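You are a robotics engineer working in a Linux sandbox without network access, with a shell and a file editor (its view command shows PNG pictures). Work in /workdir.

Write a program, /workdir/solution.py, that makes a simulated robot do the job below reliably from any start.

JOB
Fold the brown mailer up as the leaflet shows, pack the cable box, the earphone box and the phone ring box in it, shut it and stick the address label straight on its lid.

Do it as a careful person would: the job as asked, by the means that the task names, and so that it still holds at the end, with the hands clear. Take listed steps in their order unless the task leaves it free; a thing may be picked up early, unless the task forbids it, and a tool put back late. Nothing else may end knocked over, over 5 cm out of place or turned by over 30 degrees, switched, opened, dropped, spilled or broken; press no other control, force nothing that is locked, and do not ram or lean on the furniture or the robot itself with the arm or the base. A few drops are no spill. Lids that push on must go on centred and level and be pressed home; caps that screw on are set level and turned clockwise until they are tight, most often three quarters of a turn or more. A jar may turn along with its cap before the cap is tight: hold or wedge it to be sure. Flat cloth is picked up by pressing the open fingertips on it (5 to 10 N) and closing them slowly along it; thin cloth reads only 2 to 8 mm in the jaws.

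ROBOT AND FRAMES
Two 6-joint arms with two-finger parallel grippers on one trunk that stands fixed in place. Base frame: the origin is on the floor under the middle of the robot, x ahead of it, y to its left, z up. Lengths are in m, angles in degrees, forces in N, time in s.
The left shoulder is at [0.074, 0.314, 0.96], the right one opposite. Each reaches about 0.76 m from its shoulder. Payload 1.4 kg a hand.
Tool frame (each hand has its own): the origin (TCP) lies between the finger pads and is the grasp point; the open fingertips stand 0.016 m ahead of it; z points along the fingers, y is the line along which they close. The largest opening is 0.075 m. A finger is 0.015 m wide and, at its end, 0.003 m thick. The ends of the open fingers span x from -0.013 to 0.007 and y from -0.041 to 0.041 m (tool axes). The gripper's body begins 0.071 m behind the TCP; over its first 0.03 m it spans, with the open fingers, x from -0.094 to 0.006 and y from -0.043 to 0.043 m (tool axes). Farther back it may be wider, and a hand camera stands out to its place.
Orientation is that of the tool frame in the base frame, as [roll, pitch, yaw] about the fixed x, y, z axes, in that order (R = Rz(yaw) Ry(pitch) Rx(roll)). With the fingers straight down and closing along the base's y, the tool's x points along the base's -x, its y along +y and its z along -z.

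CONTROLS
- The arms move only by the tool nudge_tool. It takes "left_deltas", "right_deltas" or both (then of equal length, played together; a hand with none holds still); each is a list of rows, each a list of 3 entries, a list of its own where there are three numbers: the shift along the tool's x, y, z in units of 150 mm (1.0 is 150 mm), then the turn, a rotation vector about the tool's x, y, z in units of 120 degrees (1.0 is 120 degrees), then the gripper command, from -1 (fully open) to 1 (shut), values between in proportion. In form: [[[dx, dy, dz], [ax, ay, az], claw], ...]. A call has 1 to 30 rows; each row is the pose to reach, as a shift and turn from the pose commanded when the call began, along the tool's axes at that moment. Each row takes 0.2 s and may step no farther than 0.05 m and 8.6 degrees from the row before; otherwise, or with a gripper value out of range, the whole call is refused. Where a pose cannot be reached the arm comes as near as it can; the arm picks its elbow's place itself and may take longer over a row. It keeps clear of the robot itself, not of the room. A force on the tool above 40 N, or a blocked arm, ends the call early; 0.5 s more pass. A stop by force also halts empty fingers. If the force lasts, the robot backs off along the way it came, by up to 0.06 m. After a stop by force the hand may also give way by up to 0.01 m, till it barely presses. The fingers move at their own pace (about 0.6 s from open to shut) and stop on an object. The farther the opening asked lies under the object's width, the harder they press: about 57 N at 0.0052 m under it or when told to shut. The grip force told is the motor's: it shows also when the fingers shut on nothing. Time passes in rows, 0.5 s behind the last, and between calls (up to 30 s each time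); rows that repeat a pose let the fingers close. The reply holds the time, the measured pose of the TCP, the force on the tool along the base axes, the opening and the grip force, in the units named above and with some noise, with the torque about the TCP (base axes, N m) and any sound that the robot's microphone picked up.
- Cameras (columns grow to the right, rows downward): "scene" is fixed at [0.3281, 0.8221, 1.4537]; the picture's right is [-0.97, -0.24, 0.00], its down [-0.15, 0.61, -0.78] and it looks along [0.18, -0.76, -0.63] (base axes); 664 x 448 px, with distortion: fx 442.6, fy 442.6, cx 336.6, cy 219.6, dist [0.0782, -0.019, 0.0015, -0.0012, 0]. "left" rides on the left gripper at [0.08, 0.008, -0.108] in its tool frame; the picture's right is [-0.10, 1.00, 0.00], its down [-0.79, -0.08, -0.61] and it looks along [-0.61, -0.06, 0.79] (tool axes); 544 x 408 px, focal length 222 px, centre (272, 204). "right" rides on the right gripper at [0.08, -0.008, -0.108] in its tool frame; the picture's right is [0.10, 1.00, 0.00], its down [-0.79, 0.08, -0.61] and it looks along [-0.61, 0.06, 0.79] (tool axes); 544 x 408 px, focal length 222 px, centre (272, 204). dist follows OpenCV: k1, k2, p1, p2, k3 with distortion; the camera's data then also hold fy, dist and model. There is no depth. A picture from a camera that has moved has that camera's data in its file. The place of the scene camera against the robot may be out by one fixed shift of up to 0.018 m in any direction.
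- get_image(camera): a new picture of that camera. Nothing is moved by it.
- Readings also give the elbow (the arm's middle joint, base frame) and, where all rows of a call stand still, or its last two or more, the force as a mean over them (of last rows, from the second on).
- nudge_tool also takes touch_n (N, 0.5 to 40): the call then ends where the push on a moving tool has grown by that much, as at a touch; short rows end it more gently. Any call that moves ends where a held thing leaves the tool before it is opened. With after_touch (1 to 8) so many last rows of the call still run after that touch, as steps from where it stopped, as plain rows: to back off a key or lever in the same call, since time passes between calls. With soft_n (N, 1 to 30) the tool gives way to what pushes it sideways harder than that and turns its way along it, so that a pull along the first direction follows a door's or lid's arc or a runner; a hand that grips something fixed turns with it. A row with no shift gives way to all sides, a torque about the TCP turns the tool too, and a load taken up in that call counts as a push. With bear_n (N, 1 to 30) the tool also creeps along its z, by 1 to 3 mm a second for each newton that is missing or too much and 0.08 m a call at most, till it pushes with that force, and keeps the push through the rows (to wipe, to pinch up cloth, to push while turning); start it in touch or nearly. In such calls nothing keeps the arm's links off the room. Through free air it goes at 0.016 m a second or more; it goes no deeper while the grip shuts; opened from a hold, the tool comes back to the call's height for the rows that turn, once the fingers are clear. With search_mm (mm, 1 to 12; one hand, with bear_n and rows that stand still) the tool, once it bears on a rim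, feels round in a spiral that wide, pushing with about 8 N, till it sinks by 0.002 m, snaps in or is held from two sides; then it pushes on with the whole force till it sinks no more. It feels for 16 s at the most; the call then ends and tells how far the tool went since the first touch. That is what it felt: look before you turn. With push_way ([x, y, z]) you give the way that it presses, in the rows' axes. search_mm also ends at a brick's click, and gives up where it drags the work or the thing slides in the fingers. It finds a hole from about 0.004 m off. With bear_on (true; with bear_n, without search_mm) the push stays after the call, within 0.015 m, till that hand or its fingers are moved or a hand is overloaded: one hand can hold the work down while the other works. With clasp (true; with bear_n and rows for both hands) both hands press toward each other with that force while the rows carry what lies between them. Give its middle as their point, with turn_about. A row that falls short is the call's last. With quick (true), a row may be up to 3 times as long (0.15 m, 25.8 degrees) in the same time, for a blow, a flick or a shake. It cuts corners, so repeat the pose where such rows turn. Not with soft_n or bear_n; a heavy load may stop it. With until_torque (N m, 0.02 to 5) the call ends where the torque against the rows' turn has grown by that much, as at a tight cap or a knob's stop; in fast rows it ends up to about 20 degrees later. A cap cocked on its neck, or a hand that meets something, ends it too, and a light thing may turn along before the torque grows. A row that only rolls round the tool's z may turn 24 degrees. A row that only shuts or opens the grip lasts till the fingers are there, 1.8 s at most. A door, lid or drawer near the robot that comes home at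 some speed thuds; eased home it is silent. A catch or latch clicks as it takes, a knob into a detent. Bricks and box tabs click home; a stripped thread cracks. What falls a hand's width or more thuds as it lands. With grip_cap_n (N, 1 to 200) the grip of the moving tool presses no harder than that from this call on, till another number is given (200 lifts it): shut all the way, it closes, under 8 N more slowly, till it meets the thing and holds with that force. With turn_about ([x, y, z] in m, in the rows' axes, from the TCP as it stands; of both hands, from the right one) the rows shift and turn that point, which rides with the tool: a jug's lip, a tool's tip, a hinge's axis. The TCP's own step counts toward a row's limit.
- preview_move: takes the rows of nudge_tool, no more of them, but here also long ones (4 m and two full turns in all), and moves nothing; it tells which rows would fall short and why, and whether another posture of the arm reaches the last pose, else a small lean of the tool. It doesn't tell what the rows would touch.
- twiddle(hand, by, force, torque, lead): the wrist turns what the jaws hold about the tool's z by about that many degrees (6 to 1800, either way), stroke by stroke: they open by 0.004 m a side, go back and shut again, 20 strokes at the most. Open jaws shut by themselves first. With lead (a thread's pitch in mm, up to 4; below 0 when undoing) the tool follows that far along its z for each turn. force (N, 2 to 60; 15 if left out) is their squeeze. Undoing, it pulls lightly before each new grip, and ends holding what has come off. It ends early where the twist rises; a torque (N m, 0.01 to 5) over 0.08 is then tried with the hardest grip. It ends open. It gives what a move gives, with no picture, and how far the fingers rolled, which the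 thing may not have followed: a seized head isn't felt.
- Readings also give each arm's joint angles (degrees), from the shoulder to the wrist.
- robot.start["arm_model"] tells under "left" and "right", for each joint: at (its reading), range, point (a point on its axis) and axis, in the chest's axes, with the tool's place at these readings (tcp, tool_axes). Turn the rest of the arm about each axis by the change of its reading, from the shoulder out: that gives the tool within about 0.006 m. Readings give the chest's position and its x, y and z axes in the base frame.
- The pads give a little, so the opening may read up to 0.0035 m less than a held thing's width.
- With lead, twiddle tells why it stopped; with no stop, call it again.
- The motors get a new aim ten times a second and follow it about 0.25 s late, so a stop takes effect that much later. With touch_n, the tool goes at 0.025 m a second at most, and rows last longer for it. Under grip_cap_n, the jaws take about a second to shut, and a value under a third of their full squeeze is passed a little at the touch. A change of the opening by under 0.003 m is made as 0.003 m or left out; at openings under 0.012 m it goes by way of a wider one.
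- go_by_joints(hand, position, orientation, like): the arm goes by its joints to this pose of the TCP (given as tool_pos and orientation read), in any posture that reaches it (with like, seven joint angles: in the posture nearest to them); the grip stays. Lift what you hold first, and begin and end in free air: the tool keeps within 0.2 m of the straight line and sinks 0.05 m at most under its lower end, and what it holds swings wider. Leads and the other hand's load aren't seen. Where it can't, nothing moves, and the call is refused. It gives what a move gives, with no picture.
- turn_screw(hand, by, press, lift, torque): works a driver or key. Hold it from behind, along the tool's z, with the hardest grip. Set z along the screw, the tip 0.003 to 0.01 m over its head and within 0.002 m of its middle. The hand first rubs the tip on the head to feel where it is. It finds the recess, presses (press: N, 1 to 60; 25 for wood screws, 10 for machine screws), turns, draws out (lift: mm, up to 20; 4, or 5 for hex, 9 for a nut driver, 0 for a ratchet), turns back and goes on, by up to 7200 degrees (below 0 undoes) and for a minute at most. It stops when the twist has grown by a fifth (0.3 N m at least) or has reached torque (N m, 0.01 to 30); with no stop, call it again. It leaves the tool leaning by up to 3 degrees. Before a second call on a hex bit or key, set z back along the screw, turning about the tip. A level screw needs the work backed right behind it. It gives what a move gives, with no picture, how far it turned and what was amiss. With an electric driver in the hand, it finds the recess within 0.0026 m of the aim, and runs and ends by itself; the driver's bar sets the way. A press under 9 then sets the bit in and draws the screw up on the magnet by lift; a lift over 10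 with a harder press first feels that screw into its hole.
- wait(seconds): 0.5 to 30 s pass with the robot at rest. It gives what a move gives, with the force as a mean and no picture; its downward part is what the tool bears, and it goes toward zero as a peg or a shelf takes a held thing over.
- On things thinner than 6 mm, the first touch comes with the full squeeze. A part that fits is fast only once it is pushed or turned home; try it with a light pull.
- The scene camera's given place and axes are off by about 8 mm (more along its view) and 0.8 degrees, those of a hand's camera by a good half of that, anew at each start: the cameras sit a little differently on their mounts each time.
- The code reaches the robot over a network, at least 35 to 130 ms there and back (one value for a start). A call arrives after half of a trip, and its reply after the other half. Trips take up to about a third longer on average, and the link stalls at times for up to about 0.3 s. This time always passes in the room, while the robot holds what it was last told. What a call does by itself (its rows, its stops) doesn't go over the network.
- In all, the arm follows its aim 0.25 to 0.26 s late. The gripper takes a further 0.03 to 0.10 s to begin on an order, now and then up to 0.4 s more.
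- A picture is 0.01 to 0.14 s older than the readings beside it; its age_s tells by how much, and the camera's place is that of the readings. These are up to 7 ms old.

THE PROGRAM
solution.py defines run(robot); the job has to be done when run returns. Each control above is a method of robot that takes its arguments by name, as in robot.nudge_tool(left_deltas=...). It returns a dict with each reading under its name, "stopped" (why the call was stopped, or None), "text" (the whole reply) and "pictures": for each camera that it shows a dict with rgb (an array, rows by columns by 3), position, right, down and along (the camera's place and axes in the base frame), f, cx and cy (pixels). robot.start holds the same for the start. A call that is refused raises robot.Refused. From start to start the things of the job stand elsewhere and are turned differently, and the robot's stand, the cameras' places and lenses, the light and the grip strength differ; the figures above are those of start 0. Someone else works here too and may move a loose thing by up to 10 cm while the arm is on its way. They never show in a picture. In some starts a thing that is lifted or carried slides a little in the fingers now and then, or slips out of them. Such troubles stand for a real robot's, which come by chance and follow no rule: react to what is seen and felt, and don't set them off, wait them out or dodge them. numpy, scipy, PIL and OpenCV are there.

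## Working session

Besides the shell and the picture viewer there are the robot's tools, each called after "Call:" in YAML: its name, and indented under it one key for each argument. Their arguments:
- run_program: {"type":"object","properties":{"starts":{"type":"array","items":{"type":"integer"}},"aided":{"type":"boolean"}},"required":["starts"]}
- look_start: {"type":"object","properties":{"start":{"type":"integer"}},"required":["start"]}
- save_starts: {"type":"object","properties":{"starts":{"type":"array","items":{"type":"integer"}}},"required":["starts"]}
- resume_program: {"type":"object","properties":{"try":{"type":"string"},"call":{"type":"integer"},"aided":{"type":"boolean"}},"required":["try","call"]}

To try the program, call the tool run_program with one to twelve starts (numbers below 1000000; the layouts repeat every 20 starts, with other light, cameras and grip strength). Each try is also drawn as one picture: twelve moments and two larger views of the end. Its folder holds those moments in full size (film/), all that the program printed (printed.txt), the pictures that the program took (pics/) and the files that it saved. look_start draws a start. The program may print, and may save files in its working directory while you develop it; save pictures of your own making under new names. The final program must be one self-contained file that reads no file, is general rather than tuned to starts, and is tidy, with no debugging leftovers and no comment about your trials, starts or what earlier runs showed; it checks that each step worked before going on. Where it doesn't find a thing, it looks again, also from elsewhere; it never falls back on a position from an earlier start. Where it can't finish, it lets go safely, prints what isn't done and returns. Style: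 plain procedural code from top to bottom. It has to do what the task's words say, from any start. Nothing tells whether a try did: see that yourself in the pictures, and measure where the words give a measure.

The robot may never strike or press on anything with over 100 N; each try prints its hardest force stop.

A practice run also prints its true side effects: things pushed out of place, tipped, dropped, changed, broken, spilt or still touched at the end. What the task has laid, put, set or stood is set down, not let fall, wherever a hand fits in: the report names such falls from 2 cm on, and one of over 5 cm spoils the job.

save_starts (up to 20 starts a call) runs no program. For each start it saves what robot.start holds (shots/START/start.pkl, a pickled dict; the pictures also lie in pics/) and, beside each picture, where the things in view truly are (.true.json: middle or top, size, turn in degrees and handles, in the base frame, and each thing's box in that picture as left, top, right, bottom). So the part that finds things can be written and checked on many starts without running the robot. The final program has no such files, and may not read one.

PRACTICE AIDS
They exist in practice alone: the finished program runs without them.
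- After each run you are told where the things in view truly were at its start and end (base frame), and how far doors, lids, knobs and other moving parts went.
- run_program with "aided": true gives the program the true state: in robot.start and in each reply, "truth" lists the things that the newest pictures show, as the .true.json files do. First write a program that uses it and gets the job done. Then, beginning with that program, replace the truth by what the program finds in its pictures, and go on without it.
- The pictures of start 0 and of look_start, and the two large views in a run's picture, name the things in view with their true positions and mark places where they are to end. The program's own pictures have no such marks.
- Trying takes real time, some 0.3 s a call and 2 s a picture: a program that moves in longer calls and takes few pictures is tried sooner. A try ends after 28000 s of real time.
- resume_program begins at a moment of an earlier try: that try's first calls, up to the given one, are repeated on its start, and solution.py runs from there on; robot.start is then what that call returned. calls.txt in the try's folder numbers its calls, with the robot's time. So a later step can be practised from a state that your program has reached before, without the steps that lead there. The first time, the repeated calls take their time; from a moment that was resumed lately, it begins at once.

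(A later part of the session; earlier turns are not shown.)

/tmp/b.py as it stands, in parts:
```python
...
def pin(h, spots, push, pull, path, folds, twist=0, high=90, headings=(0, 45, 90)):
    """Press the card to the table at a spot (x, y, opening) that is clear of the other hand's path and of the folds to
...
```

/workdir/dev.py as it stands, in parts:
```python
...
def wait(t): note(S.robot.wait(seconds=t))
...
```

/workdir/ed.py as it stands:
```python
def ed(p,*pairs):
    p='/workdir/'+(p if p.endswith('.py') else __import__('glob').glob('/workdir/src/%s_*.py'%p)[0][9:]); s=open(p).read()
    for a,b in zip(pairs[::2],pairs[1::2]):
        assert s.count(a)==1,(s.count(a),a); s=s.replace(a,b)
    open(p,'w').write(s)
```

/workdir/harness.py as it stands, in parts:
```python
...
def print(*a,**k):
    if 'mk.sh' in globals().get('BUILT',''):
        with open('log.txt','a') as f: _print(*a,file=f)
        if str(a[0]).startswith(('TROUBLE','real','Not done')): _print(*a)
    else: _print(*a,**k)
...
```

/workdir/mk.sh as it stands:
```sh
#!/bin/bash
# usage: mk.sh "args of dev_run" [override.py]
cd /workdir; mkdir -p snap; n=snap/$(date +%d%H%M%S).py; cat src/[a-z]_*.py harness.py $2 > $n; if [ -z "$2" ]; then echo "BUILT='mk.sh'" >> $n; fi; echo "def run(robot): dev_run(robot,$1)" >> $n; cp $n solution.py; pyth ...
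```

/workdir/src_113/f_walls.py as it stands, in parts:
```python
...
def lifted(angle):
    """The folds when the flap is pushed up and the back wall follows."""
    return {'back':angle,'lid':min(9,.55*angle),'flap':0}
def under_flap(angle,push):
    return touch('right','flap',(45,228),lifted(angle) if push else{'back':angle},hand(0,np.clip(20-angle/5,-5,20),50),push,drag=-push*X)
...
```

View /workdir/v/a.png

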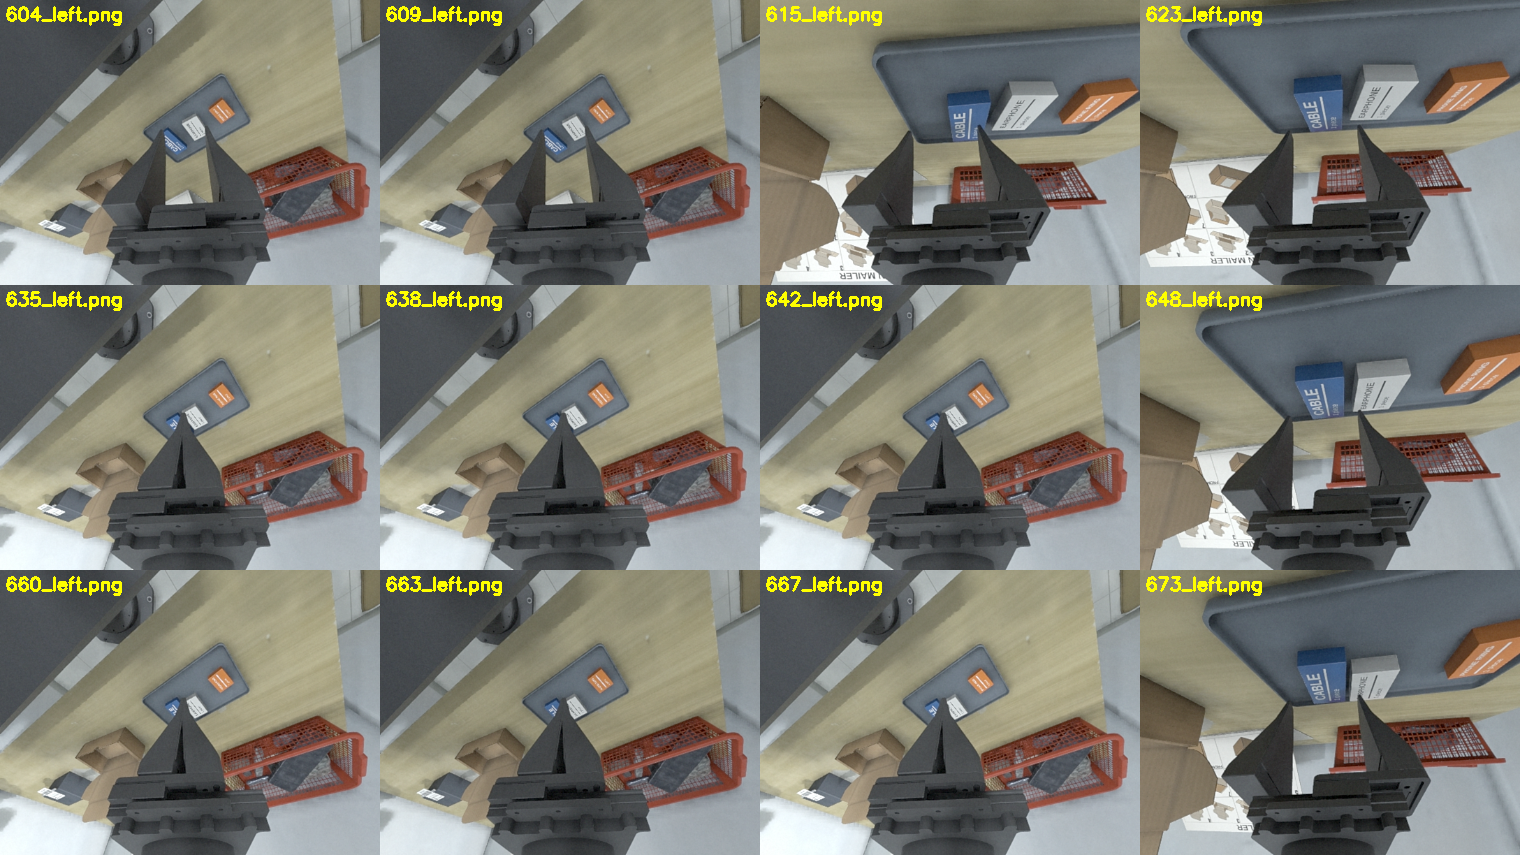

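```bash
cd /workdir && diff <(grep -A7 "^def push_flap" src_103/f_walls.py) <(grep -A7 "^def push_flap" src/f_walls.py) | cut -c1-250; for s in 200 207 301 304 306 308 310 317 318; do echo -n "$s: "; awk '/lift_flap/{f=1} /push_flap/{if(f){g=1}} g&&/ pin:/{print $1,$2,$3,$4,$5,$6,$7,$8,$9,$10,$11,$12} /fold_back/{exit}' runs/112_start$s/trace.txt | sed -E 's/w[0-9.]+.*//; s/pin:[0-9]+ l//' | head -3 | tr '\n' ';'; echo; done; cat x0.py | tail -3; ./mk.sh 4,True
```

```text
5c5
<     pin('left',[(-65,y,56) for y in(0,-15)],22,(0,1),[under_flap(a,1) for a in(50,78)],[lifted(80)])
---
>     pin('left',[(-58,y,56) for y in(0,-5)],21,(0,1),[under_flap(a,1) for a in(50,78)],[lifted(80)])
200: 120  [-59 -5 17] F[ 0 -1 2] ;122  [-61 -9 5] F[-1 -2 7] ;124  [-64 -14 2] F[ 0 -1 20] ;
207: 104  [-57 -4 19] F[ 0 -1 0] ;106  [-61 -9 5] F[-2 -1 9] ;108  [-66 -9 3] F[ 0 0 21] ;
301: 136  [-57 -4 16] F[-1 -1 0] ;138  [-61 -9 6] F[-1 -1 10] ;140  [-66 -13 3] F[-1 0 22] ;
304: 120  [-58 -4 17] F[0 0 1] ;122  [-61 -8 6] F[-3 -2 8] ;124  [-67 -10 3] F[ 0 1 20] ;
306: 120  [-58 -3 16] F[0 0 1] ;122  [-61 -7 6] F[-1 -2 8] ;124  [-63 -9 4] F[ 1 -2 22] ;
308: 104  [-56 2 17] F[-1 0 1] ;106  [-61 -3 6] F[-2 -1 6] ;108  [-63 -8 3] F[ 1 1 19] ;
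310: 120  [-59 -3 16] F[0 0 1] ;122  [-61 -9 5] F[-1 -1 8] ;124  [-66 -13 2] F[ 0 2 18] ;
317: 104  [-61 -1 16] F[-1 0 1] ;106  [-61 -4 6] F[-3 -3 8] ;108  [-66 -9 2] F[-2 -1 24] ;
318: 122  [-58 -3 16] F[0 0 2] ;124  [-62 -8 7] F[-5 -3 12] ;126  [-70 -5 4] F[-1 -1 22] ;
STEPS=[(globals()[f.__name__],*a) for f,*a in STEPS]
```

Call:
run_program:
  starts: [411,419]
  aided: true

```text
start 411: the program ran to its end; ended at 113 s after 122 calls; force stops 0; side effects: none; picture: runs/114_start411/film.png
truly, at the start (base frame, m): brown mailer middle [0.341, 0.075, 0.751], turned -102.0 degrees; cable box middle [0.5, 0.383, 0.762], turned -115.0 degrees; brown mailer inside top [0.345, 0.075, 0.753], turned -102.0 degrees; earphone box middle [0.431, 0.42, 0.762], turned -123.0 degrees; phone ring box middle [0.362, 0.457, 0.762], turned -112.0 degrees; address label middle [0.461, -0.265, 0.825], turned -90.0 degrees; brown mailer right front ear middle [0.241, -0.013, 0.751], turned to -0.0 degrees (shut 90.0, open 0.0); brown mailer front wall middle [0.263, 0.092, 0.751], turned to -0.0 degrees (shut 90.0, open 0.0); brown mailer right outer wall middle [0.316, -0.039, 0.751], turned to -0.0 degrees (shut 90.0, open 0.0); brown mailer left inner wall middle [0.379, 0.253, 0.751], turned to -0.0 degrees (shut 90.0, open 0.0); brown mailer right wall top middle [0.31, -0.071, 0.751], turned to -0.0 degrees (shut 90.0, open 0.0); brown mailer left front ear middle [0.286, 0.197, 0.751], turned to -0.0 degrees (shut 90.0, open 0.0); brown mailer left wall top middle [0.372, 0.222, 0.751], turned to -0.0 degrees (shut 90.0, open 0.0); brown mailer right inner wall middle [0.303, -0.102, 0.751], turned to -0.0 degrees (shut 90.0, open 0.0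); brown mailer left outer wall middle [0.366, 0.19, 0.751], turned to -0.0 degrees (shut 90.0, open 0.0); brown mailer right back ear middle [0.396, -0.046, 0.751], turned to 0.0 degrees (shut 90.0, open 0.0)
truly, at the end (base frame, m): brown mailer middle [0.308, 0.09, 0.751], turned -92.0 degrees; cable box middle [0.5, 0.383, 0.762], turned -115.0 degrees; brown mailer inside top [0.312, 0.09, 0.753], turned -92.0 degrees; earphone box middle [0.431, 0.42, 0.762], turned -123.0 degrees; phone ring box middle [0.362, 0.457, 0.762], turned -112.0 degrees; address label middle [0.461, -0.265, 0.825], turned -90.0 degrees; brown mailer left outer wall middle [0.312, 0.208, 0.752], turned to 0.8 degrees (shut 90.0, open 0.0); brown mailer right lid wing middle [0.439, -0.012, 0.822], turned to 0.0 degrees (shut 90.0, open 0.0); brown mailer tuck flap middle [0.497, 0.085, 0.872], turned to 1.2 degrees (shut 90.0, open 0.0); brown mailer left wall top middle [0.313, 0.24, 0.752], turned to 0.2 degrees (shut 90.0, open 0.0); brown mailer left back ear middle [0.384, 0.195, 0.769], turned to 0.0 degrees (shut 90.0, open 0.0); brown mailer lid middle [0.441, 0.086, 0.822], turned to 0.9 degrees (shut 90.0, open 0.0); brown mailer left front ear middle [0.232, 0.2, 0.752], turned to 1.4 degrees (shut 90.0, open 0.0); brown mailer left inner wall middle [0.314, 0.271, 0.753], turned to -0.0 degrees (shut 90.0, open 0.0); brown mailer left lid wing middle [0.444, 0.184, 0.822], turned to 0.0 degrees (shut 90.0, open 0.0); brown mailer back wall middle [0.382, 0.088, 0.77], turned to 40.5 degrees (shut 90.0, open 0.0)
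truly, parts that move: brown mailer right front ear turns from 90 (shut) to 0 (open) degrees: -0 at the start, -0 to -0 on the way, -0 at the end; brown mailer front wall turns from 90 (shut) to 0 (open) degrees: -0 at the start, -0 to -0 on the way, 0 at the end; brown mailer right outer wall turns from 90 (shut) to 0 (open) degrees: -0 at the start, -0 to -0 on the way, 0 at the end; brown mailer left inner wall turns from 90 (shut) to 0 (open) degrees: -0 at the start, -0 to -0 on the way, -0 at the end; brown mailer right wall top turns from 90 (shut) to 0 (open) degrees: -0 at the start, -0 to -0 on the way, -0 at the end; brown mailer left front ear turns from 90 (shut) to 0 (open) degrees: -0 at the start, -0 to 1.4 on the way, 1.4 at the end; brown mailer left wall top turns from 90 (shut) to 0 (open) degrees: -0 at the start, -0 to 0.2 on the way, 0.2 at the end; brown mailer right inner wall turns from 90 (shut) to 0 (open) degrees: -0 at the start, -0 to -0 on the way, -0 at the end
real 190 s, began 01:16:36

start 419: the program ran to its end; ended at 123 s after 126 calls; force stops 0; side effects: none; picture: runs/114_start419/film.png
truly, at the start (base frame, m): brown mailer middle [0.311, 0.054, 0.751], turned -80.0 degrees; cable box middle [0.373, 0.35, 0.762], turned 155.0 degrees; brown mailer inside top [0.314, 0.055, 0.753], turned -80.0 degrees; earphone box middle [0.41, 0.419, 0.762], turned 147.0 degrees; phone ring box middle [0.446, 0.488, 0.762], turned 158.0 degrees; address label middle [0.406, -0.354, 0.825], turned -91.0 degrees; brown mailer right front ear middle [0.251, -0.066, 0.751], turned to -0.0 degrees (shut 90.0, open 0.0); brown mailer front wall middle [0.232, 0.04, 0.751], turned to 0.0 degrees (shut 90.0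, open 0.0); brown mailer right outer wall middle [0.331, -0.062, 0.751], turned to -0.0 degrees (shut 90.0, open 0.0); brown mailer right wall top middle [0.336, -0.094, 0.751], turned to -0.0 degrees (shut 90.0, open 0.0); brown mailer right inner wall middle [0.342, -0.125, 0.751], turned to -0.0 degrees (shut 90.0, open 0.0); brown mailer right back ear middle [0.407, -0.038, 0.751], turned to 0.0 degrees (shut 90.0, open 0.0); brown mailer back wall middle [0.39, 0.068, 0.751], turned to -0.0 degrees (shut 90.0, open 0.0); brown mailer left front ear middle [0.214, 0.146, 0.751], turned to -0.0 degrees (shut 90.0, open 0.0); brown mailer left outer wall middle [0.29, 0.17, 0.751], turned to -0.0 degrees (shut 90.0, open 0.0); brown mailer left back ear middle [0.37, 0.173, 0.751], turned to 0.0 degrees (shut 90.0, open 0.0)
truly, at the end (base frame, m): brown mailer middle [0.32, 0.017, 0.751], turned -87.0 degrees; cable box middle [0.373, 0.35, 0.762], turned 155.0 degrees; brown mailer inside top [0.324, 0.018, 0.753], turned -87.0 degrees; earphone box middle [0.41, 0.419, 0.762], turned 147.0 degrees; phone ring box middle [0.446, 0.488, 0.762], turned 158.0 degrees; address label middle [0.406, -0.354, 0.825], turned -91.0 degrees; brown mailer right lid wing middle [0.461, -0.073, 0.82], turned to 0.0 degrees (shut 90.0, open 0.0); brown mailer tuck flap middle [0.513, 0.028, 0.868], turned to 1.4 degrees (shut 90.0, open 0.0); brown mailer left outer wall middle [0.314, 0.135, 0.752], turned to 0.0 degrees (shut 90.0, open 0.0); brown mailer left front ear middle [0.235, 0.12, 0.752], turned to 0.1 degrees (shut 90.0, open 0.0); brown mailer lid middle [0.455, 0.025, 0.82], turned to 0.9 degrees (shut 90.0, open 0.0); brown mailer left wall top middle [0.312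, 0.167, 0.752], turned to 0.3 degrees (shut 90.0, open 0.0); brown mailer left back ear middle [0.387, 0.129, 0.769], turned to 0.0 degrees (shut 90.0, open 0.0); brown mailer left inner wall middle [0.31, 0.198, 0.752], turned to -0.0 degrees (shut 90.0, open 0.0); brown mailer front wall middle [0.24, 0.013, 0.752], turned to 0.0 degrees (shut 90.0, open 0.0); brown mailer right back ear middle [0.399, -0.086, 0.769], turned to 0.0 degrees (shut 90.0, open 0.0)
truly, parts that move: brown mailer right front ear turns from 90 (shut) to 0 (open) degrees: -0 at the start, -0 to -0 on the way, 0 at the end; brown mailer front wall turns from 90 (shut) to 0 (open) degrees: 0 at the start, 0 to 0 on the way, 0 at the end; brown mailer right outer wall turns from 90 (shut) to 0 (open) degrees: -0 at the start, -0 to -0 on the way, 0 at the end; brown mailer right wall top turns from 90 (shut) to 0 (open) degrees: -0 at the start, -0 to -0 on the way, 0 at the end; brown mailer right inner wall turns from 90 (shut) to 0 (open) degrees: -0 at the start, -0 to -0 on the way, -0 at the end; brown mailer right back ear turns from 90 (shut) to 0 (open) degrees: 0 at the start, 0 to 0 on the way, 0 at the end; brown mailer back wall turns from 90 (shut) to 0 (open) degrees: -0 at the start, -0 to 75.8 on the way, 38.8 at the end; brown mailer left front ear turns from 90 (shut) to 0 (open) degrees: -0 at the start, -0 to 0.1 on the way, 0.1 at the end
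real 210 s, began 01:16:36
```

```bash
cd /workdir && for s in 411 412 419; do echo "== $s"; grep -n -i "stop" runs/113_start$s/calls.txt | head -2 | cut -c1-200; done; grep -v preview runs/113_start411/calls.txt | sed -n '52,80p' | tr '\n' ';'; echo; grep -E "push_flap|pin" runs/114_start411/trace.txt | tail -12; grep -E "push_flap|pin" runs/114_start419/trace.txt | tail -12; cat runs/113_start411/printed.txt; ls runs/113_start411/film
```

```text
== 411
== 412
== 419
72 53.6 s get_image;74 55.3 s nudge_tool;76 56.1 s nudge_tool;78 57.3 s nudge_tool;80 59.1 s nudge_tool;82 60.7 s nudge_tool;84 62.5 s nudge_tool;85 73.1 s wait;87 74.3 s nudge_tool;89 76.3 s nudge_tool;91 78.8 s nudge_tool;92 79.0 s get_image;93 79.1 s get_image;94 79.1 s get_image;96 80.9 s nudge_tool;98 84.8 s nudge_tool;100 86.4 s nudge_tool;102 88.0 s nudge_tool;104 90.6 s nudge_tool;106 93.7 s nudge_tool;107 104.2 s wait;109 105.3 s nudge_tool;111 108.2 s nudge_tool;113 111.5 s nudge_tool;115 114.2 s nudge_tool;116 114.2 s get_image;117 114.2 s get_image;118 114.3 s get_image;120 126.9 s nudge_tool;
69 pin:579 l [-90  34   2] F[ 0 -1  2] w74.7 r [422 -22 232] F[0 1 0] w0.0
71 pin:580 l [-89  30  -2] F[-4  1 28] w74.7 r [422 -22 232] F[ 0  0 -1] w0.0
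94 unpin:582 l [-96  27  80] F[ 0 -1 -1] w74.7 r [ 77 196 101] F[-1  0  0] w59.9
102 push_flap:710 l [-93  24  76] F[ 0 -1  0] w74.7 r [100 225  75] F[ 0 -2  1] w0.0
104 pin:579 l [-58  -3  17] F[ 0 -1  1] w55.9 r [100 226  75] F[1 0 0] w0.0
106 pin:579 l [-60  -8   5] F[-2 -2  9] w55.5 r [100 226  75] F[0 0 0] w0.0
108 pin:580 l [-63  -9   3] F[ 0  0 20] w55.5 r [100 226  75] F[ 1 -2  0] w0.0
110 push_flap:712 l [-64  -9   3] F[ 1 -1 20] w55.9 r [ 57 228   3] F[ 3 -3  1] w0.0
112 push_flap:712 l [-64  -8   3] F[ 1 -1 18] w55.9 r [ 48  83 167] F[2 0 0] w0.0
113 push_flap:712 l [-64  -8   3] F[ 0 -1 20] w55.9 r [ 47  83 169] F[-1  1  0] w0.0
116 push_flap:713 l [-64  -8   3] F[ 1 -1 21] w55.9 r [ 43 230  38] F[ 1 -3  2] w0.0
118 unpin:582 l [-93 -10  81] F[ 1 -1 -1] w55.9 r [ 43 230  38] F[-1 -1  0] w0.0
73 pin:579 l [-92  34   4] F[ 0 -1  3] w75.0 r [348 -62 232] F[0 0 0] w0.0
75 pin:580 l [-91  28   0] F[-1  0 28] w74.7 r [348 -62 232] F[ 0 -1  0] w0.0
98 unpin:582 l [-92  20  81] F[ 0  1 -1] w75.0 r [ 78 194  99] F[1 0 0] w59.7
106 push_flap:710 l [-92  16  77] F[0 0 0] w75.0 r [ 99 224  74] F[ 0 -3  0] w0.0
108 pin:579 l [-59  -1  20] F[0 0 1] w56.0 r [ 99 224  75] F[0 0 1] w0.0
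110 pin:579 l [-64  -8   5] F[-2 -1  6] w56.0 r [ 99 224  75] F[ 0 -1  0] w0.0
112 pin:580 l [-68 -11   1] F[ 0 -1 20] w56.0 r [ 99 224  75] F[1 0 1] w0.0
114 push_flap:712 l [-68 -11   1] F[ 1  2 19] w56.0 r [ 58 228   1] F[ 3 -1  1] w0.0
116 push_flap:712 l [-68  -9   3] F[ 0 -2 20] w56.0 r [ 52  88 164] F[ 2  1 -1] w0.0
117 push_flap:712 l [-68  -9   3] F[-1  0 21] w56.0 r [ 52  88 165] F[ 2  2 -2] w0.0
120 push_flap:713 l [-68  -9   3] F[ 0  1 20] w56.0 r [ 43 229  37] F[ 0 -2  0] w0.0
122 unpin:582 l [-83 -25  80] F[ 0  0 -1] w56.0 r [ 44 230  37] F[ 0 -1  0] w0.0
push_flap, try 1: a move was stopped: stopped in row 3 (left hand): the force on the tool passed its limit at 40 N (the readings are from after the stop); the commanded pose is now the measured one.
The mailer is folded, packed, shut and labelled.
00_0s.png
01_149s.png
02_356s.png
03_534s.png
04_624s.png
05_666s.png
06_705s.png
07_727s.png
08_773s.png
09_821s.png
10_862s.png
11_908s.png
```

```bash
cd /workdir && for s in 412 419; do echo "== $s"; grep -v preview runs/113_start$s/calls.txt | awk '/wait/{n++} n==2{print; k++} k>6{exit}' | tr '\n' ';'; echo; done; cat > solution.py <<'EOF'
def run(robot):
    print(robot.start['text'][:900])
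    for t in robot.start.get('truth',[]):
        if t['name'] in('brown mailer','brown mailer left outer wall','brown mailer back wall'): print(t['name'],t['centre'],t.get('yaw'),t.get('tilt'),t.get('now'))
    for c in('left','scene'): robot.get_image(camera=c)
EOF
grep -n "slot\|'base'" src/a_arm.py | cut -c1-260
```

```text
== 412
123 121.5 s wait;125 122.6 s nudge_tool;127 126.0 s nudge_tool;129 130.0 s nudge_tool;131 132.7 s nudge_tool;132 132.8 s get_image;133 132.9 s get_image;
== 419
113 115.5 s wait;115 116.5 s nudge_tool;117 119.5 s nudge_tool;119 122.8 s nudge_tool;121 125.5 s nudge_tool;122 125.6 s get_image;123 125.7 s get_image;
101:    panels={'base':(None,None,None,mirrored((88.3,-51.5),(88.3,51.5))),'front':('base',(0,-51.5),-X,mirrored((85,-51.5),(85,-109.5))),'back':('base',(0,51.5),X,mirrored((85,51.5),(85,109.3))),'lid':('back',(0,109.3),X,mirrored((77,109.3),(77,209))),'flap':
105:        for name,parent,hinge,outline in (('back ear','back',85,ear),('front ear','front',85,[(x,-y) for x,y in ear]),('outer','base',88.3,[(88.3,-53.2),(146.4,-53.2),(146.4,53.2),(88.3,53.2)]),('top',h+' outer',146.4,[(146.4,-49),(153.1,-49),(153.1,49),(1
114:    frames={'base':(roll@rock,roll@(back-rock@back-side)+side+fold.get('up',0)*Z)}
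```

Call:
resume_program:
  try: "113_start411"
  call: 109
  aided: true

```text
start 411: the program ran to its end; ended at 105 s after 2 calls; force stops 1, the hardest at 40 N; side effects: ob box is still touched; ob box flap is still touched; picture: runs/115_start411/film.png
truly, at the start (base frame, m): brown mailer middle [0.341, 0.075, 0.751], turned -102.0 degrees; cable box middle [0.5, 0.383, 0.762], turned -115.0 degrees; brown mailer inside top [0.345, 0.075, 0.753], turned -102.0 degrees; earphone box middle [0.431, 0.42, 0.762], turned -123.0 degrees; phone ring box middle [0.362, 0.457, 0.762], turned -112.0 degrees; address label middle [0.461, -0.265, 0.825], turned -90.0 degrees; brown mailer right front ear middle [0.241, -0.013, 0.751], turned to -0.0 degrees (shut 90.0, open 0.0); brown mailer front wall middle [0.263, 0.092, 0.751], turned to -0.0 degrees (shut 90.0, open 0.0); brown mailer right outer wall middle [0.316, -0.039, 0.751], turned to -0.0 degrees (shut 90.0, open 0.0); brown mailer left inner wall middle [0.379, 0.253, 0.751], turned to -0.0 degrees (shut 90.0, open 0.0); brown mailer right wall top middle [0.31, -0.071, 0.751], turned to -0.0 degrees (shut 90.0, open 0.0); brown mailer left front ear middle [0.286, 0.197, 0.751], turned to -0.0 degrees (shut 90.0, open 0.0); brown mailer left wall top middle [0.372, 0.222, 0.751], turned to -0.0 degrees (shut 90.0, open 0.0); brown mailer right inner wall middle [0.303, -0.102, 0.751], turned to -0.0 degrees (shut 90.0, open 0.0); brown mailer left outer wall middle [0.366, 0.19, 0.751], turned to -0.0 degrees (shut 90.0, open 0.0); brown mailer right back ear middle [0.396, -0.046, 0.751], turned to 0.0 degrees (shut 90.0, open 0.0)
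truly, at the end (base frame, m): brown mailer middle [0.284, 0.099, 0.756], turned -105.0 degrees; cable box middle [0.5, 0.383, 0.762], turned -115.0 degrees; brown mailer inside top [0.288, 0.098, 0.758], turned -105.0 degrees; earphone box middle [0.431, 0.42, 0.762], turned -123.0 degrees; phone ring box middle [0.362, 0.457, 0.762], turned -112.0 degrees; address label middle [0.461, -0.265, 0.825], turned -90.0 degrees; brown mailer tuck flap middle [0.405, 0.075, 0.925], turned to 0.8 degrees (shut 90.0, open 0.0); brown mailer left outer wall middle [0.314, 0.213, 0.753], turned to 2.4 degrees (shut 90.0, open 0.0); brown mailer left back ear middle [0.373, 0.188, 0.777], turned to 0.0 degrees (shut 90.0, open 0.0); brown mailer back wall middle [0.347, 0.084, 0.783], turned to 61.9 degrees (shut 90.0, open 0.0); brown mailer right lid wing middle [0.353, -0.016, 0.86], turned to 0.0 degrees (shut 90.0, open 0.0); brown mailer lid middle [0.378, 0.079, 0.855], turned to 5.3 degrees (shut 90.0, open 0.0); brown mailer left wall top middle [0.322, 0.244, 0.753], turned to 0.3 degrees (shut 90.0, open 0.0); brown mailer left front ear middle [0.235, 0.223, 0.751], turned to 2.7 degrees (shut 90.0, open 0.0); brown mailer front wall middle [0.206, 0.119, 0.755], turned to 0.0 degrees (shut 90.0, open 0.0); brown mailer left lid wing middle [0.403, 0.174, 0.851], turned to 0.0 degrees (shut 90.0, open 0.0)
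truly, parts that move: brown mailer right front ear turns from 90 (shut) to 0 (open) degrees: -0 at the start, -0 to -0 on the way, -0 at the end; brown mailer front wall turns from 90 (shut) to 0 (open) degrees: -0 at the start, -0 to -0 on the way, 0 at the end; brown mailer right outer wall turns from 90 (shut) to 0 (open) degrees: -0 at the start, -0 to -0 on the way, 0 at the end; brown mailer left inner wall turns from 90 (shut) to 0 (open) degrees: -0 at the start, -0 to -0 on the way, -0 at the end; brown mailer right wall top turns from 90 (shut) to 0 (open) degrees: -0 at the start, -0 to -0 on the way, -0 at the end; brown mailer left front ear turns from 90 (shut) to 0 (open) degrees: -0 at the start, -0 to 2.8 on the way, 2.7 at the end; brown mailer left wall top turns from 90 (shut) to 0 (open) degrees: -0 at the start, -0 to 0.3 on the way, 0.3 at the end; brown mailer right inner wall turns from 90 (shut) to 0 (open) degrees: -0 at the start, -0 to -0 on the way, 0 at the end
clock: 105.3
left_tool_pos: [0.3112, 0.1462, 0.7766]
left_orientation: [175.1, 37.2, 82.2]
left_ft_force: [-0.8, 0.2, 1.6]
left_moment: [-0.05, -0.03, -0.01]
left_gripper_width: 0.0559
left_finger_force: 0.0
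left_joint angles: [19.6, 16.9, 0.0, 141.6, 7.0, 55.1, -72.0]
left_elbow: [0.1511, 0.268, 1.2132]
right_tool_pos: [0.4073, 0.0164, 0.9202]
right_orientation: [131.8, 2.0, 172.9]
right_ft_force: [0.6, -1.2, -0.2]
right_moment: [0.02, -0.02, 0.0]
right_gripper_width: 0.0
right_finger_force: 39.8
right_joint angles: [26.9, 28.1, 0.0, 98.7, 20.1, 52.8, 44.5]
right_elbow: [0.1891, -0.2349, 1.1929]
right joints allow a turn about the tool's z of: [70.0, -170.0]
chest position: [0.0, -0.0001, 0.96]
chest axes: [[1.0, 0.0, 0.0001], [0.0, 1.0, 0.0001], [-0.0001, -0.0001, 1.0]]
stops so far: 1, the hardest at 40 N
stopped in row 3 (left hand): the force on the tool passed its limit at 40 N (th
brown mailer [0.284, 0.099, 0.756] -105.0 3 None
brown mailer left outer wall [0.314, 0.213, 0.753] None None 2.4
brown mailer back wall [0.347, 0.084, 0.783] None None 61.9
```

```bash
cd /workdir && cp runs/115_start411/pics/*_scene.png /tmp/ 2>/dev/null; ls runs/115_start411/pics; cat > solution.py <<'EOF'
def run(robot):
    for k in('left_tool_pos','left_ft_force','left_moment','left_orientation','right_tool_pos','right_ft_force'): print(k,robot.start[k])
    for t in robot.start.get('truth',[]):
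        if t['name'] in('brown mailer','brown mailer left outer wall','brown mailer back wall'): print(t['name'],t['centre'],t.get('yaw'),t.get('tilt'),t.get('now'))
    for c in('left','scene'): robot.get_image(camera=c)
    for _ in range(8):
        r=robot.wait(seconds=.5); print(r['left_tool_pos'],r['left_ft_force'],r['stopped'])
EOF
```

```text
125_left.json
125_left.png
126_scene.json
126_scene.png
```

Call:
resume_program:
  try: "113_start411"
  call: 107
  aided: true

```text
start 411: the program ran to its end; ended at 113 s after 10 calls; force stops 0; side effects: ob box is still touched; ob box flap is still touched; picture: runs/116_start411/film.png
truly, at the start (base frame, m): brown mailer middle [0.341, 0.075, 0.751], turned -102.0 degrees; cable box middle [0.5, 0.383, 0.762], turned -115.0 degrees; brown mailer inside top [0.345, 0.075, 0.753], turned -102.0 degrees; earphone box middle [0.431, 0.42, 0.762], turned -123.0 degrees; phone ring box middle [0.362, 0.457, 0.762], turned -112.0 degrees; address label middle [0.461, -0.265, 0.825], turned -90.0 degrees; brown mailer right front ear middle [0.241, -0.013, 0.751], turned to -0.0 degrees (shut 90.0, open 0.0); brown mailer front wall middle [0.263, 0.092, 0.751], turned to -0.0 degrees (shut 90.0, open 0.0); brown mailer right outer wall middle [0.316, -0.039, 0.751], turned to -0.0 degrees (shut 90.0, open 0.0); brown mailer left inner wall middle [0.379, 0.253, 0.751], turned to -0.0 degrees (shut 90.0, open 0.0); brown mailer right wall top middle [0.31, -0.071, 0.751], turned to -0.0 degrees (shut 90.0, open 0.0); brown mailer left front ear middle [0.286, 0.197, 0.751], turned to -0.0 degrees (shut 90.0, open 0.0); brown mailer left wall top middle [0.372, 0.222, 0.751],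 turned to -0.0 degrees (shut 90.0, open 0.0); brown mailer right inner wall middle [0.303, -0.102, 0.751], turned to -0.0 degrees (shut 90.0, open 0.0); brown mailer left outer wall middle [0.366, 0.19, 0.751], turned to -0.0 degrees (shut 90.0, open 0.0); brown mailer right back ear middle [0.396, -0.046, 0.751], turned to 0.0 degrees (shut 90.0, open 0.0)
truly, at the end (base frame, m): brown mailer middle [0.307, 0.088, 0.755], turned -92.0 degrees; cable box middle [0.5, 0.383, 0.762], turned -115.0 degrees; brown mailer inside top [0.311, 0.088, 0.756], turned -92.0 degrees; earphone box middle [0.431, 0.42, 0.762], turned -123.0 degrees; phone ring box middle [0.362, 0.457, 0.762], turned -112.0 degrees; address label middle [0.461, -0.265, 0.825], turned -90.0 degrees; brown mailer left outer wall middle [0.312, 0.205, 0.751], turned to 2.1 degrees (shut 90.0, open 0.0); brown mailer right lid wing middle [0.378, -0.009, 0.864], turned to 0.0 degrees (shut 90.0, open 0.0); brown mailer left back ear middle [0.37, 0.194, 0.777], turned to 0.0 degrees (shut 90.0, open 0.0); brown mailer tuck flap middle [0.391, 0.091, 0.935], turned to -0.3 degrees (shut 90.0, open 0.0); brown mailer left wall top middle [0.313, 0.238, 0.752], turned to 0.3 degrees (shut 90.0, open 0.0); brown mailer left front ear middle [0.232, 0.198, 0.752], turned to 2.0 degrees (shut 90.0, open 0.0); brown mailer back wall middle [0.367, 0.087, 0.783], turned to 74.4 degrees (shut 90.0, open 0.0); brown mailer lid middle [0.381, 0.089, 0.86], turned to 8.1 degrees (shut 90.0, open 0.0); brown mailer front wall middle [0.227, 0.091, 0.755], turned to 0.0 degrees (shut 90.0, open 0.0); brown mailer left inner wall middle [0.314, 0.269, 0.752], turned to -0.0 degrees (shut 90.0, open 0.0)
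truly, parts that move: brown mailer right front ear turns from 90 (shut) to 0 (open) degrees: -0 at the start, -0 to -0 on the way, -0 at the end; brown mailer front wall turns from 90 (shut) to 0 (open) degrees: -0 at the start, -0 to -0 on the way, 0 at the end; brown mailer right outer wall turns from 90 (shut) to 0 (open) degrees: -0 at the start, -0 to -0 on the way, 0 at the end; brown mailer left inner wall turns from 90 (shut) to 0 (open) degrees: -0 at the start, -0 to -0 on the way, -0 at the end; brown mailer right wall top turns from 90 (shut) to 0 (open) degrees: -0 at the start, -0 to -0 on the way, -0 at the end; brown mailer left front ear turns from 90 (shut) to 0 (open) degrees: -0 at the start, -0 to 2 on the way, 2 at the end; brown mailer left wall top turns from 90 (shut) to 0 (open) degrees: -0 at the start, -0 to 0.3 on the way, 0.3 at the end; brown mailer right inner wall turns from 90 (shut) to 0 (open) degrees: -0 at the start, -0 to -0 on the way, 0 at the end
left_tool_pos [0.3082, 0.153, 0.7717]
left_ft_force [-0.2, 1.2, 21.8]
left_moment [-0.04, 0.35, -0.21]
left_orientation [176.1, 35.1, 83.2]
right_tool_pos [0.3959, 0.0149, 0.9214]
right_ft_force [3.5, -2.0, -2.0]
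brown mailer [0.308, 0.088, 0.755] -92.0 2 None
brown mailer left outer wall [0.312, 0.205, 0.751] None None 2.1
brown mailer back wall [0.367, 0.087, 0.783] None None 74.1
[0.3082, 0.153, 0.7717] [0.4, 0.9, 21.9] None
[0.3082, 0.153, 0.7717] [0.4, -0.2, 21.1] None
[0.3082, 0.153, 0.7717] [0.3, 0.5, 21.5] None
[0.3081, 0.153, 0.7717] [0.5, 1.5, 21.3] None
[0.3081, 0.153, 0.7717] [1.0, 1.0, 21.8] None
[0.3081, 0.153, 0.7717] [0.1, 0.9, 21.5] None
[0.3081, 0.153, 0.7717] [0.2, 1.0, 22.3] None
[0.3081, 0.1531, 0.7717] [-0.6, 1.3, 22.5] None
```

```bash
cd /workdir && sed -n '/== 3/,$p' runs/103_start209/log.txt | head -14 | cut -c1-220; grep -E " pin| push_flap" runs/103_start209/trace.txt | sed -n 4,12p; echo; sed -n '/== 4/,/== 5/p' runs/110_start209/log.txt runs/111_start209/log.txt | cut -c1-200; grep -h "push_flap \[" runs/112_*/log.txt runs/103_*/log.txt | grep peek | cut -c1-90; grep -n "== 4" runs/114_*/log.txt runs/112_start209/log.txt
```

```text
== 3 lift_flap call 65 t 46
   peek 12 lift_flap [334 -79 -91] z752 tilt 0 back=26 lid=12
  13 lift_flap 158/3 [334 -79 -91] e [-6 -2  0] back=8(+0) 
== 4 push_flap call 100 t 85
   stop stopped (left hand): the force on the tool passed its limit at 40 N (t
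push_flap, try 1: a hand gave way: stopped (left hand): the force on the tool passed its limit at 40 N (the readings are from after the stop); the commanded pose is now the measured one.
   snag ['push_flap:708', 'rest:1151', 'rest:373']
   peek 14 snag [ 296  -66 -104] z757 tilt 3 back=62
   sync [ 4.  3. -8.] [ 1. -1. -1.]
  15  239/5 [ 281  -64 -109] e [-6 -2 -1] back=34(-1) flap=1(+11) 
   put back [ 275.  -66. -110.] [335. -80. -90.]
  17 drag 172/20 [314 -65 -99] e [-5 -2 -1] back=26(+1) 
  19 drag 213/11 [324 -70 -97] e [-5 -3  0] 
  21 drag 212/9 [335 -71 -92] e [-6 -3  0] 
102 push_flap:706 l [-96  24  75] F[0 0 0] w75.0 r [ 99 227  76] F[1 0 0] w0.0
104 pin:575 l [-65 -15  18] F[-1 -1  1] w56.0 r [ 99 227  76] F[-1  0  0] w0.0
106 pin:575 l [-69 -18   6] F[-2 -2  6] w55.8 r [ 99 227  76] F[1 0 0] w0.0
108 pin:576 l [-74 -22   1] F[ 0 -2 21] w55.8 r [ 99 227  76] F[ 0 -1  1] w0.0
110 push_flap:708 l [-76 -21   1] F[ 1 -1 21] w55.8 r [ 57 231   4] F[4 2 0] w0.0
112 push_flap:708 l [-76 -21   2] F[ 0 -2 21] w55.8 r [ 49  84 169] F[ 1  0 -2] w0.0
113 push_flap:708 l [-64 -15  10] F[1 0 0] w56.0 r [ 50  87 167] F[1 1 0] w0.0
178 pin:575 l [-187   -1   13] F[0 1 1] w74.4 r [257 -50 234] F[0 0 0] w0.0
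180 pin:575 l [-189   -2    6] F[-1 -4 10] w74.1 r [257 -49 234] F[0 0 0] w0.0

   peek 16 push_flap [347  39 -88] z752 tilt 0 back=76 lid=11
   peek 14 push_flap [320  34 -89] z751 tilt 0 back=77 lid=9
   peek 14 push_flap [337 -78 -89] z751 tilt 0 back=78 lid=9
   peek 17 push_flap [340   5 -85] z752 tilt 0 back=76 lid=10
   peek 18 push_flap [336  11 -84] z752 tilt 0 back=76 lid=11
   peek 16 push_flap [277 -49 -97] z751 tilt 0 back=77 lid=9
   peek 14 push_flap [340  -4 -92] z751 tilt 0 back=79 lid=9
   peek 16 push_flap [ 299   38 -102] z755 tilt 2 back=75 lid=9
   peek 14 push_flap [310  87 -92] z753 tilt 1 back=74 lid=8
   peek 16 push_flap [338   8 -88] z752 tilt 0 back=75 lid=11
   peek 14 push_flap [339  14 -89] z751 tilt 0 back=79 lid=9
   peek 16 push_flap [281  -4 -85] z751 tilt 0 back=77 lid=9
   peek 16 push_flap [336 -13 -88] z752 tilt 0 back=78 lid=8
   peek 16 push_flap [280 -26 -86] z752 tilt 0 back=79 lid=8
   peek 16 push_flap [345  38 -89] z752 tilt 0 back=78
   peek 16 push_flap [317  -7 -89] z751 tilt 0 back=78 lid=8
   peek 14 push_flap [322  36 -89] z751 tilt 0 back=78 lid=9
   peek 14 push_flap [304  91 -91] z751 tilt 0 back=78 lid=9
   peek 16 push_flap [300 -13 -87] z751 tilt 0 back=79 lid=8
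   peek 16 push_flap [311 -17 -88] z751 tilt 0 back=78 lid=9
   peek 14 push_flap [ 305  -84 -106] z751 tilt 0 back=80 lid=9
   peek 20 push_flap [336   3 -87] z754 tilt 2 front=0 back=77 lid=9
   peek 15 push_flap [320  60 -87] z751 tilt 0 back=79 lid=9
runs/114_start411/log.txt:13:== 4 push_flap call 100 t 81
runs/114_start419/log.txt:14:== 4 push_flap call 104 t 92
runs/112_start209/log.txt:13:== 4 push_flap call 100 t 87sed: can't read runs/110_start209/log.txt: No such file or directory
sed: can't read runs/111_start209/log.txt: No such file or directory
```

```bash
cd /workdir && grep -h "peek.*push_flap" runs/114_*/log.txt runs/112_start306/log.txt; grep "== 4" runs/112_start306/log.txt runs/112_start308/log.txt runs/103_start216/log.txt; grep -E " pin| push_flap" runs/112_start306/trace.txt | sed -n 5,11p; python3 - <<'EOF'
from ed import ed
ed('e',"def pin(h,spots,push,pull,path,folds,twist=0,high=90,headings=(0,45,90)):","def pin(h,spots,push,pull,path,folds,moment=0*Z,high=90,headings=(0,45,90)):","force=force,moment=twist*Z)","force=force,moment=moment)")
ed('f',"[lifted(30)],-500,60,[0])","[lifted(30)],-500*Z,60,[0])",
"pin('left',[(-58,y,56) for y in(0,-5)],21,(0,1),[under_flap(a,1) for a in(50,78)],[lifted(80)])","pin('left',[(-58,y,56) for y in(0,-5)],25,(0,1),[under_flap(a,1) for a in(50,78)],[lifted(80)],250*Y)")
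EOF
./mk.sh -1,False
```

```text
   peek 14 push_flap [308  90 -92] z751 tilt 0 back=78 lid=9
   peek 15 push_flap [320  17 -87] z751 tilt 0 back=76 lid=11
   peek 16 push_flap [ 299   38 -102] z755 tilt 2 back=75 lid=9
runs/112_start306/log.txt:== 4 push_flap call 116 t 90
runs/112_start308/log.txt:== 4 push_flap call 100 t 92
runs/103_start216/log.txt:== 4 push_flap call 150 t 117
120 pin:575 l [-58  -3  16] F[0 0 1] w56.0 r [101 225  74] F[1 0 1] w0.0
122 pin:575 l [-61  -7   6] F[-1 -2  8] w55.7 r [101 225  74] F[ 0 -1  0] w0.0
124 pin:576 l [-63  -9   4] F[ 1 -2 22] w55.7 r [101 225  74] F[ 0 -1  1] w0.0
126 push_flap:708 l [-63  -8   4] F[ 0 -2 20] w55.7 r [ 55 228   2] F[ 5 -3  3] w0.0
128 push_flap:708 l [-64  -8   5] F[-2 -1 22] w56.0 r [ 51  91 164] F[ 0  6 -2] w0.0
129 push_flap:708 l [-64  -8   5] F[ 0 -1 22] w56.0 r [ 51  91 164] F[ 2  3 -2] w0.0
132 push_flap:709 l [-65  -8   4] F[ 1 -1 19] w56.0 r [ 44 231  37] F[1 1 0] w0.0
```

Call:
resume_program:
  try: "112_start306"
  call: 116
  aided: true

```text
start 306: the program ran to its end; ended at 123 s after 23 calls; force stops 0; side effects: none; picture: runs/117_start306/film.png
truly, at the start (base frame, m): brown mailer middle [0.303, 0.051, 0.751], turned -109.0 degrees; cable box middle [0.338, 0.469, 0.762], turned 7.0 degrees; brown mailer inside top [0.306, 0.05, 0.753], turned -109.0 degrees; earphone box middle [0.343, 0.391, 0.762], turned -1.0 degrees; phone ring box middle [0.349, 0.313, 0.762], turned 10.0 degrees; address label middle [0.361, -0.315, 0.825], turned -90.0 degrees; brown mailer left inner wall middle [0.363, 0.222, 0.751], turned to -0.0 degrees (shut 90.0, open 0.0); brown mailer left front ear middle [0.264, 0.179, 0.751], turned to -0.0 degrees (shut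 90.0, open 0.0); brown mailer left wall top middle [0.353, 0.192, 0.751], turned to -0.0 degrees (shut 90.0, open 0.0); brown mailer right outer wall middle [0.263, -0.06, 0.751], turned to -0.0 degrees (shut 90.0, open 0.0); brown mailer left outer wall middle [0.342, 0.162, 0.751], turned to -0.0 degrees (shut 90.0, open 0.0); picking tray middle [0.343, 0.391, 0.757], turned 4.0 degrees; brown mailer right wall top middle [0.253, -0.09, 0.751], turned to -0.0 degrees (shut 90.0, open 0.0); brown mailer right front ear middle [0.192, -0.024, 0.751], turned to -0.0 degrees (shut 90.0, open 0.0); brown mailer right back ear middle [0.341, -0.076, 0.751], turned to 0.0 degrees (shut 90.0, open 0.0); brown mailer right inner wall middle [0.242, -0.12, 0.751], turned to -0.0 degrees (shut 90.0, open 0.0)
truly, at the end (base frame, m): brown mailer middle [0.299, 0.039, 0.751], turned -102.0 degrees; cable box middle [0.338, 0.469, 0.762], turned 7.0 degrees; brown mailer inside top [0.303, 0.038, 0.753], turned -102.0 degrees; earphone box middle [0.343, 0.391, 0.762], turned -1.0 degrees; phone ring box middle [0.349, 0.313, 0.762], turned 10.0 degrees; address label middle [0.361, -0.315, 0.825], turned -90.0 degrees; brown mailer left outer wall middle [0.323, 0.154, 0.752], turned to 0.8 degrees (shut 90.0, open 0.0); brown mailer right lid wing middle [0.41, -0.084, 0.822], turned to 0.0 degrees (shut 90.0, open 0.0); brown mailer left wall top middle [0.329, 0.186, 0.752], turned to 0.2 degrees (shut 90.0, open 0.0); brown mailer tuck flap middle [0.485, 0.001, 0.872], turned to 1.4 degrees (shut 90.0, open 0.0); brown mailer left back ear middle [0.392, 0.13, 0.769], turned to 0.0 degrees (shut 90.0, open 0.0); brown mailer lid middle [0.43, 0.012, 0.822], turned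 to 0.9 degrees (shut 90.0, open 0.0); brown mailer left front ear middle [0.243, 0.16, 0.752], turned to 1.4 degrees (shut 90.0, open 0.0); brown mailer left inner wall middle [0.336, 0.217, 0.753], turned to -0.0 degrees (shut 90.0, open 0.0); brown mailer left lid wing middle [0.45, 0.108, 0.822], turned to 0.0 degrees (shut 90.0, open 0.0); brown mailer back wall middle [0.371, 0.024, 0.77], turned to 40.2 degrees (shut 90.0, open 0.0)
truly, parts that move: brown mailer left inner wall turns from 90 (shut) to 0 (open) degrees: -0 at the start, -0 to -0 on the way, -0 at the end; brown mailer left front ear turns from 90 (shut) to 0 (open) degrees: -0 at the start, -0 to 1.4 on the way, 1.4 at the end; brown mailer left wall top turns from 90 (shut) to 0 (open) degrees: -0 at the start, -0 to 0.2 on the way, 0.2 at the end; brown mailer right outer wall turns from 90 (shut) to 0 (open) degrees: -0 at the start, -0 to -0 on the way, 0 at the end; brown mailer left outer wall turns from 90 (shut) to 0 (open) degrees: -0 at the start, -0 to 0.9 on the way, 0.8 at the end; brown mailer right wall top turns from 90 (shut) to 0 (open) degrees: -0 at the start, -0 to -0 on the way, -0 at the end; brown mailer right front ear turns from 90 (shut) to 0 (open) degrees: -0 at the start, -0 to -0 on the way, -0 at the end; brown mailer right back ear turns from 90 (shut) to 0 (open) degrees: 0 at the start, 0 to 0 on the way, 0 at the end
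real 58 s, began 01:44:46
```

```bash
cd /workdir && grep -E " pin| push_flap" runs/117_start306/trace.txt | head -9
```

```text
119 push_flap:710 l [-92  23  76] F[0 0 0] w75.0 r [101 225  73] F[ 1 -2  1] w0.0
121 pin:579 l [-59  -3  17] F[0 0 0] w56.0 r [101 225  74] F[ 0 -1  1] w0.0
123 pin:579 l [-61  -7   6] F[-2 -2  6] w55.7 r [101 225  74] F[1 0 0] w0.0
125 pin:580 l [-65 -12   2] F[ 2 -2 22] w55.7 r [101 225  74] F[0 0 0] w0.0
127 push_flap:712 l [-65 -12   2] F[ 1 -2 23] w55.7 r [ 56 227   2] F[ 4 -2  3] w0.0
129 push_flap:712 l [-66 -11   3] F[ 3 -1 22] w56.0 r [ 48  86 169] F[ 0  1 -1] w0.0
130 push_flap:712 l [-66 -11   3] F[ 1  0 24] w56.0 r [ 47  84 171] F[0 1 0] w0.0
133 push_flap:713 l [-66 -11   3] F[ 1 -1 23] w56.0 r [ 45 229  35] F[ 0 -1  0] w0.0
```

```bash
cd /workdir; cat runs/117_start306/log.txt 2>/dev/null | cut -c1-160; ls runs/117_start306; diff -r src src_113 | cut -c1-200
```

```text
resumed /workdir/st/n_89.80_-0_-0.pkl
== 4 push_flap call 117 t 91
   peek 0 push_flap [ 299   39 -102] z751 tilt 0 back=78 lid=9
  1 push_flap 104/14 [ 299   39 -102] e [-2  1  1] back=40(+1) 
== 5 end call 139 t 123
real 58 s, began 01:44:46
calls.txt
film
film.png
log.txt
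pics
printed.txt
shots.pkl
solution.py
trace.txt
diff -r src/e_hold.py src_113/e_hold.py
13c13
< def pin(h,spots,push,pull,path,folds,moment=0*Z,high=90,headings=(0,45,90)):
---
> def pin(h,spots,push,pull,path,folds,twist=0,high=90,headings=(0,45,90)):
19c19
<     go(h,aim(h,where(h)[0],R,force=force,moment=moment),step=12)
---
>     go(h,aim(h,where(h)[0],R,force=force,moment=twist*Z),step=12)
diff -r src/f_walls.py src_113/f_walls.py
94c94
<     pin('left',[(x,38,75) for x in(-45,-65,-90)],30,-squeeze[:2]/2,[at_edge(angle,pitch,squeeze) for angle in(0,30)],[lifted(30)],-500*Z,60,[0])
---
>     pin('left',[(x,38,75) for x in(-45,-65,-90)],30,-squeeze[:2]/2,[at_edge(angle,pitch,squeeze) for angle in(0,30)],[lifted(30)],-500,60,[0])
105c105
<     pin('left',[(-58,y,56) for y in(0,-5)],25,(0,1),[under_flap(a,1) for a in(50,78)],[lifted(80)],250*Y)
---
>     pin('left',[(-58,y,56) for y in(0,-5)],21,(0,1),[under_flap(a,1) for a in(50,78)],[lifted(80)])
```

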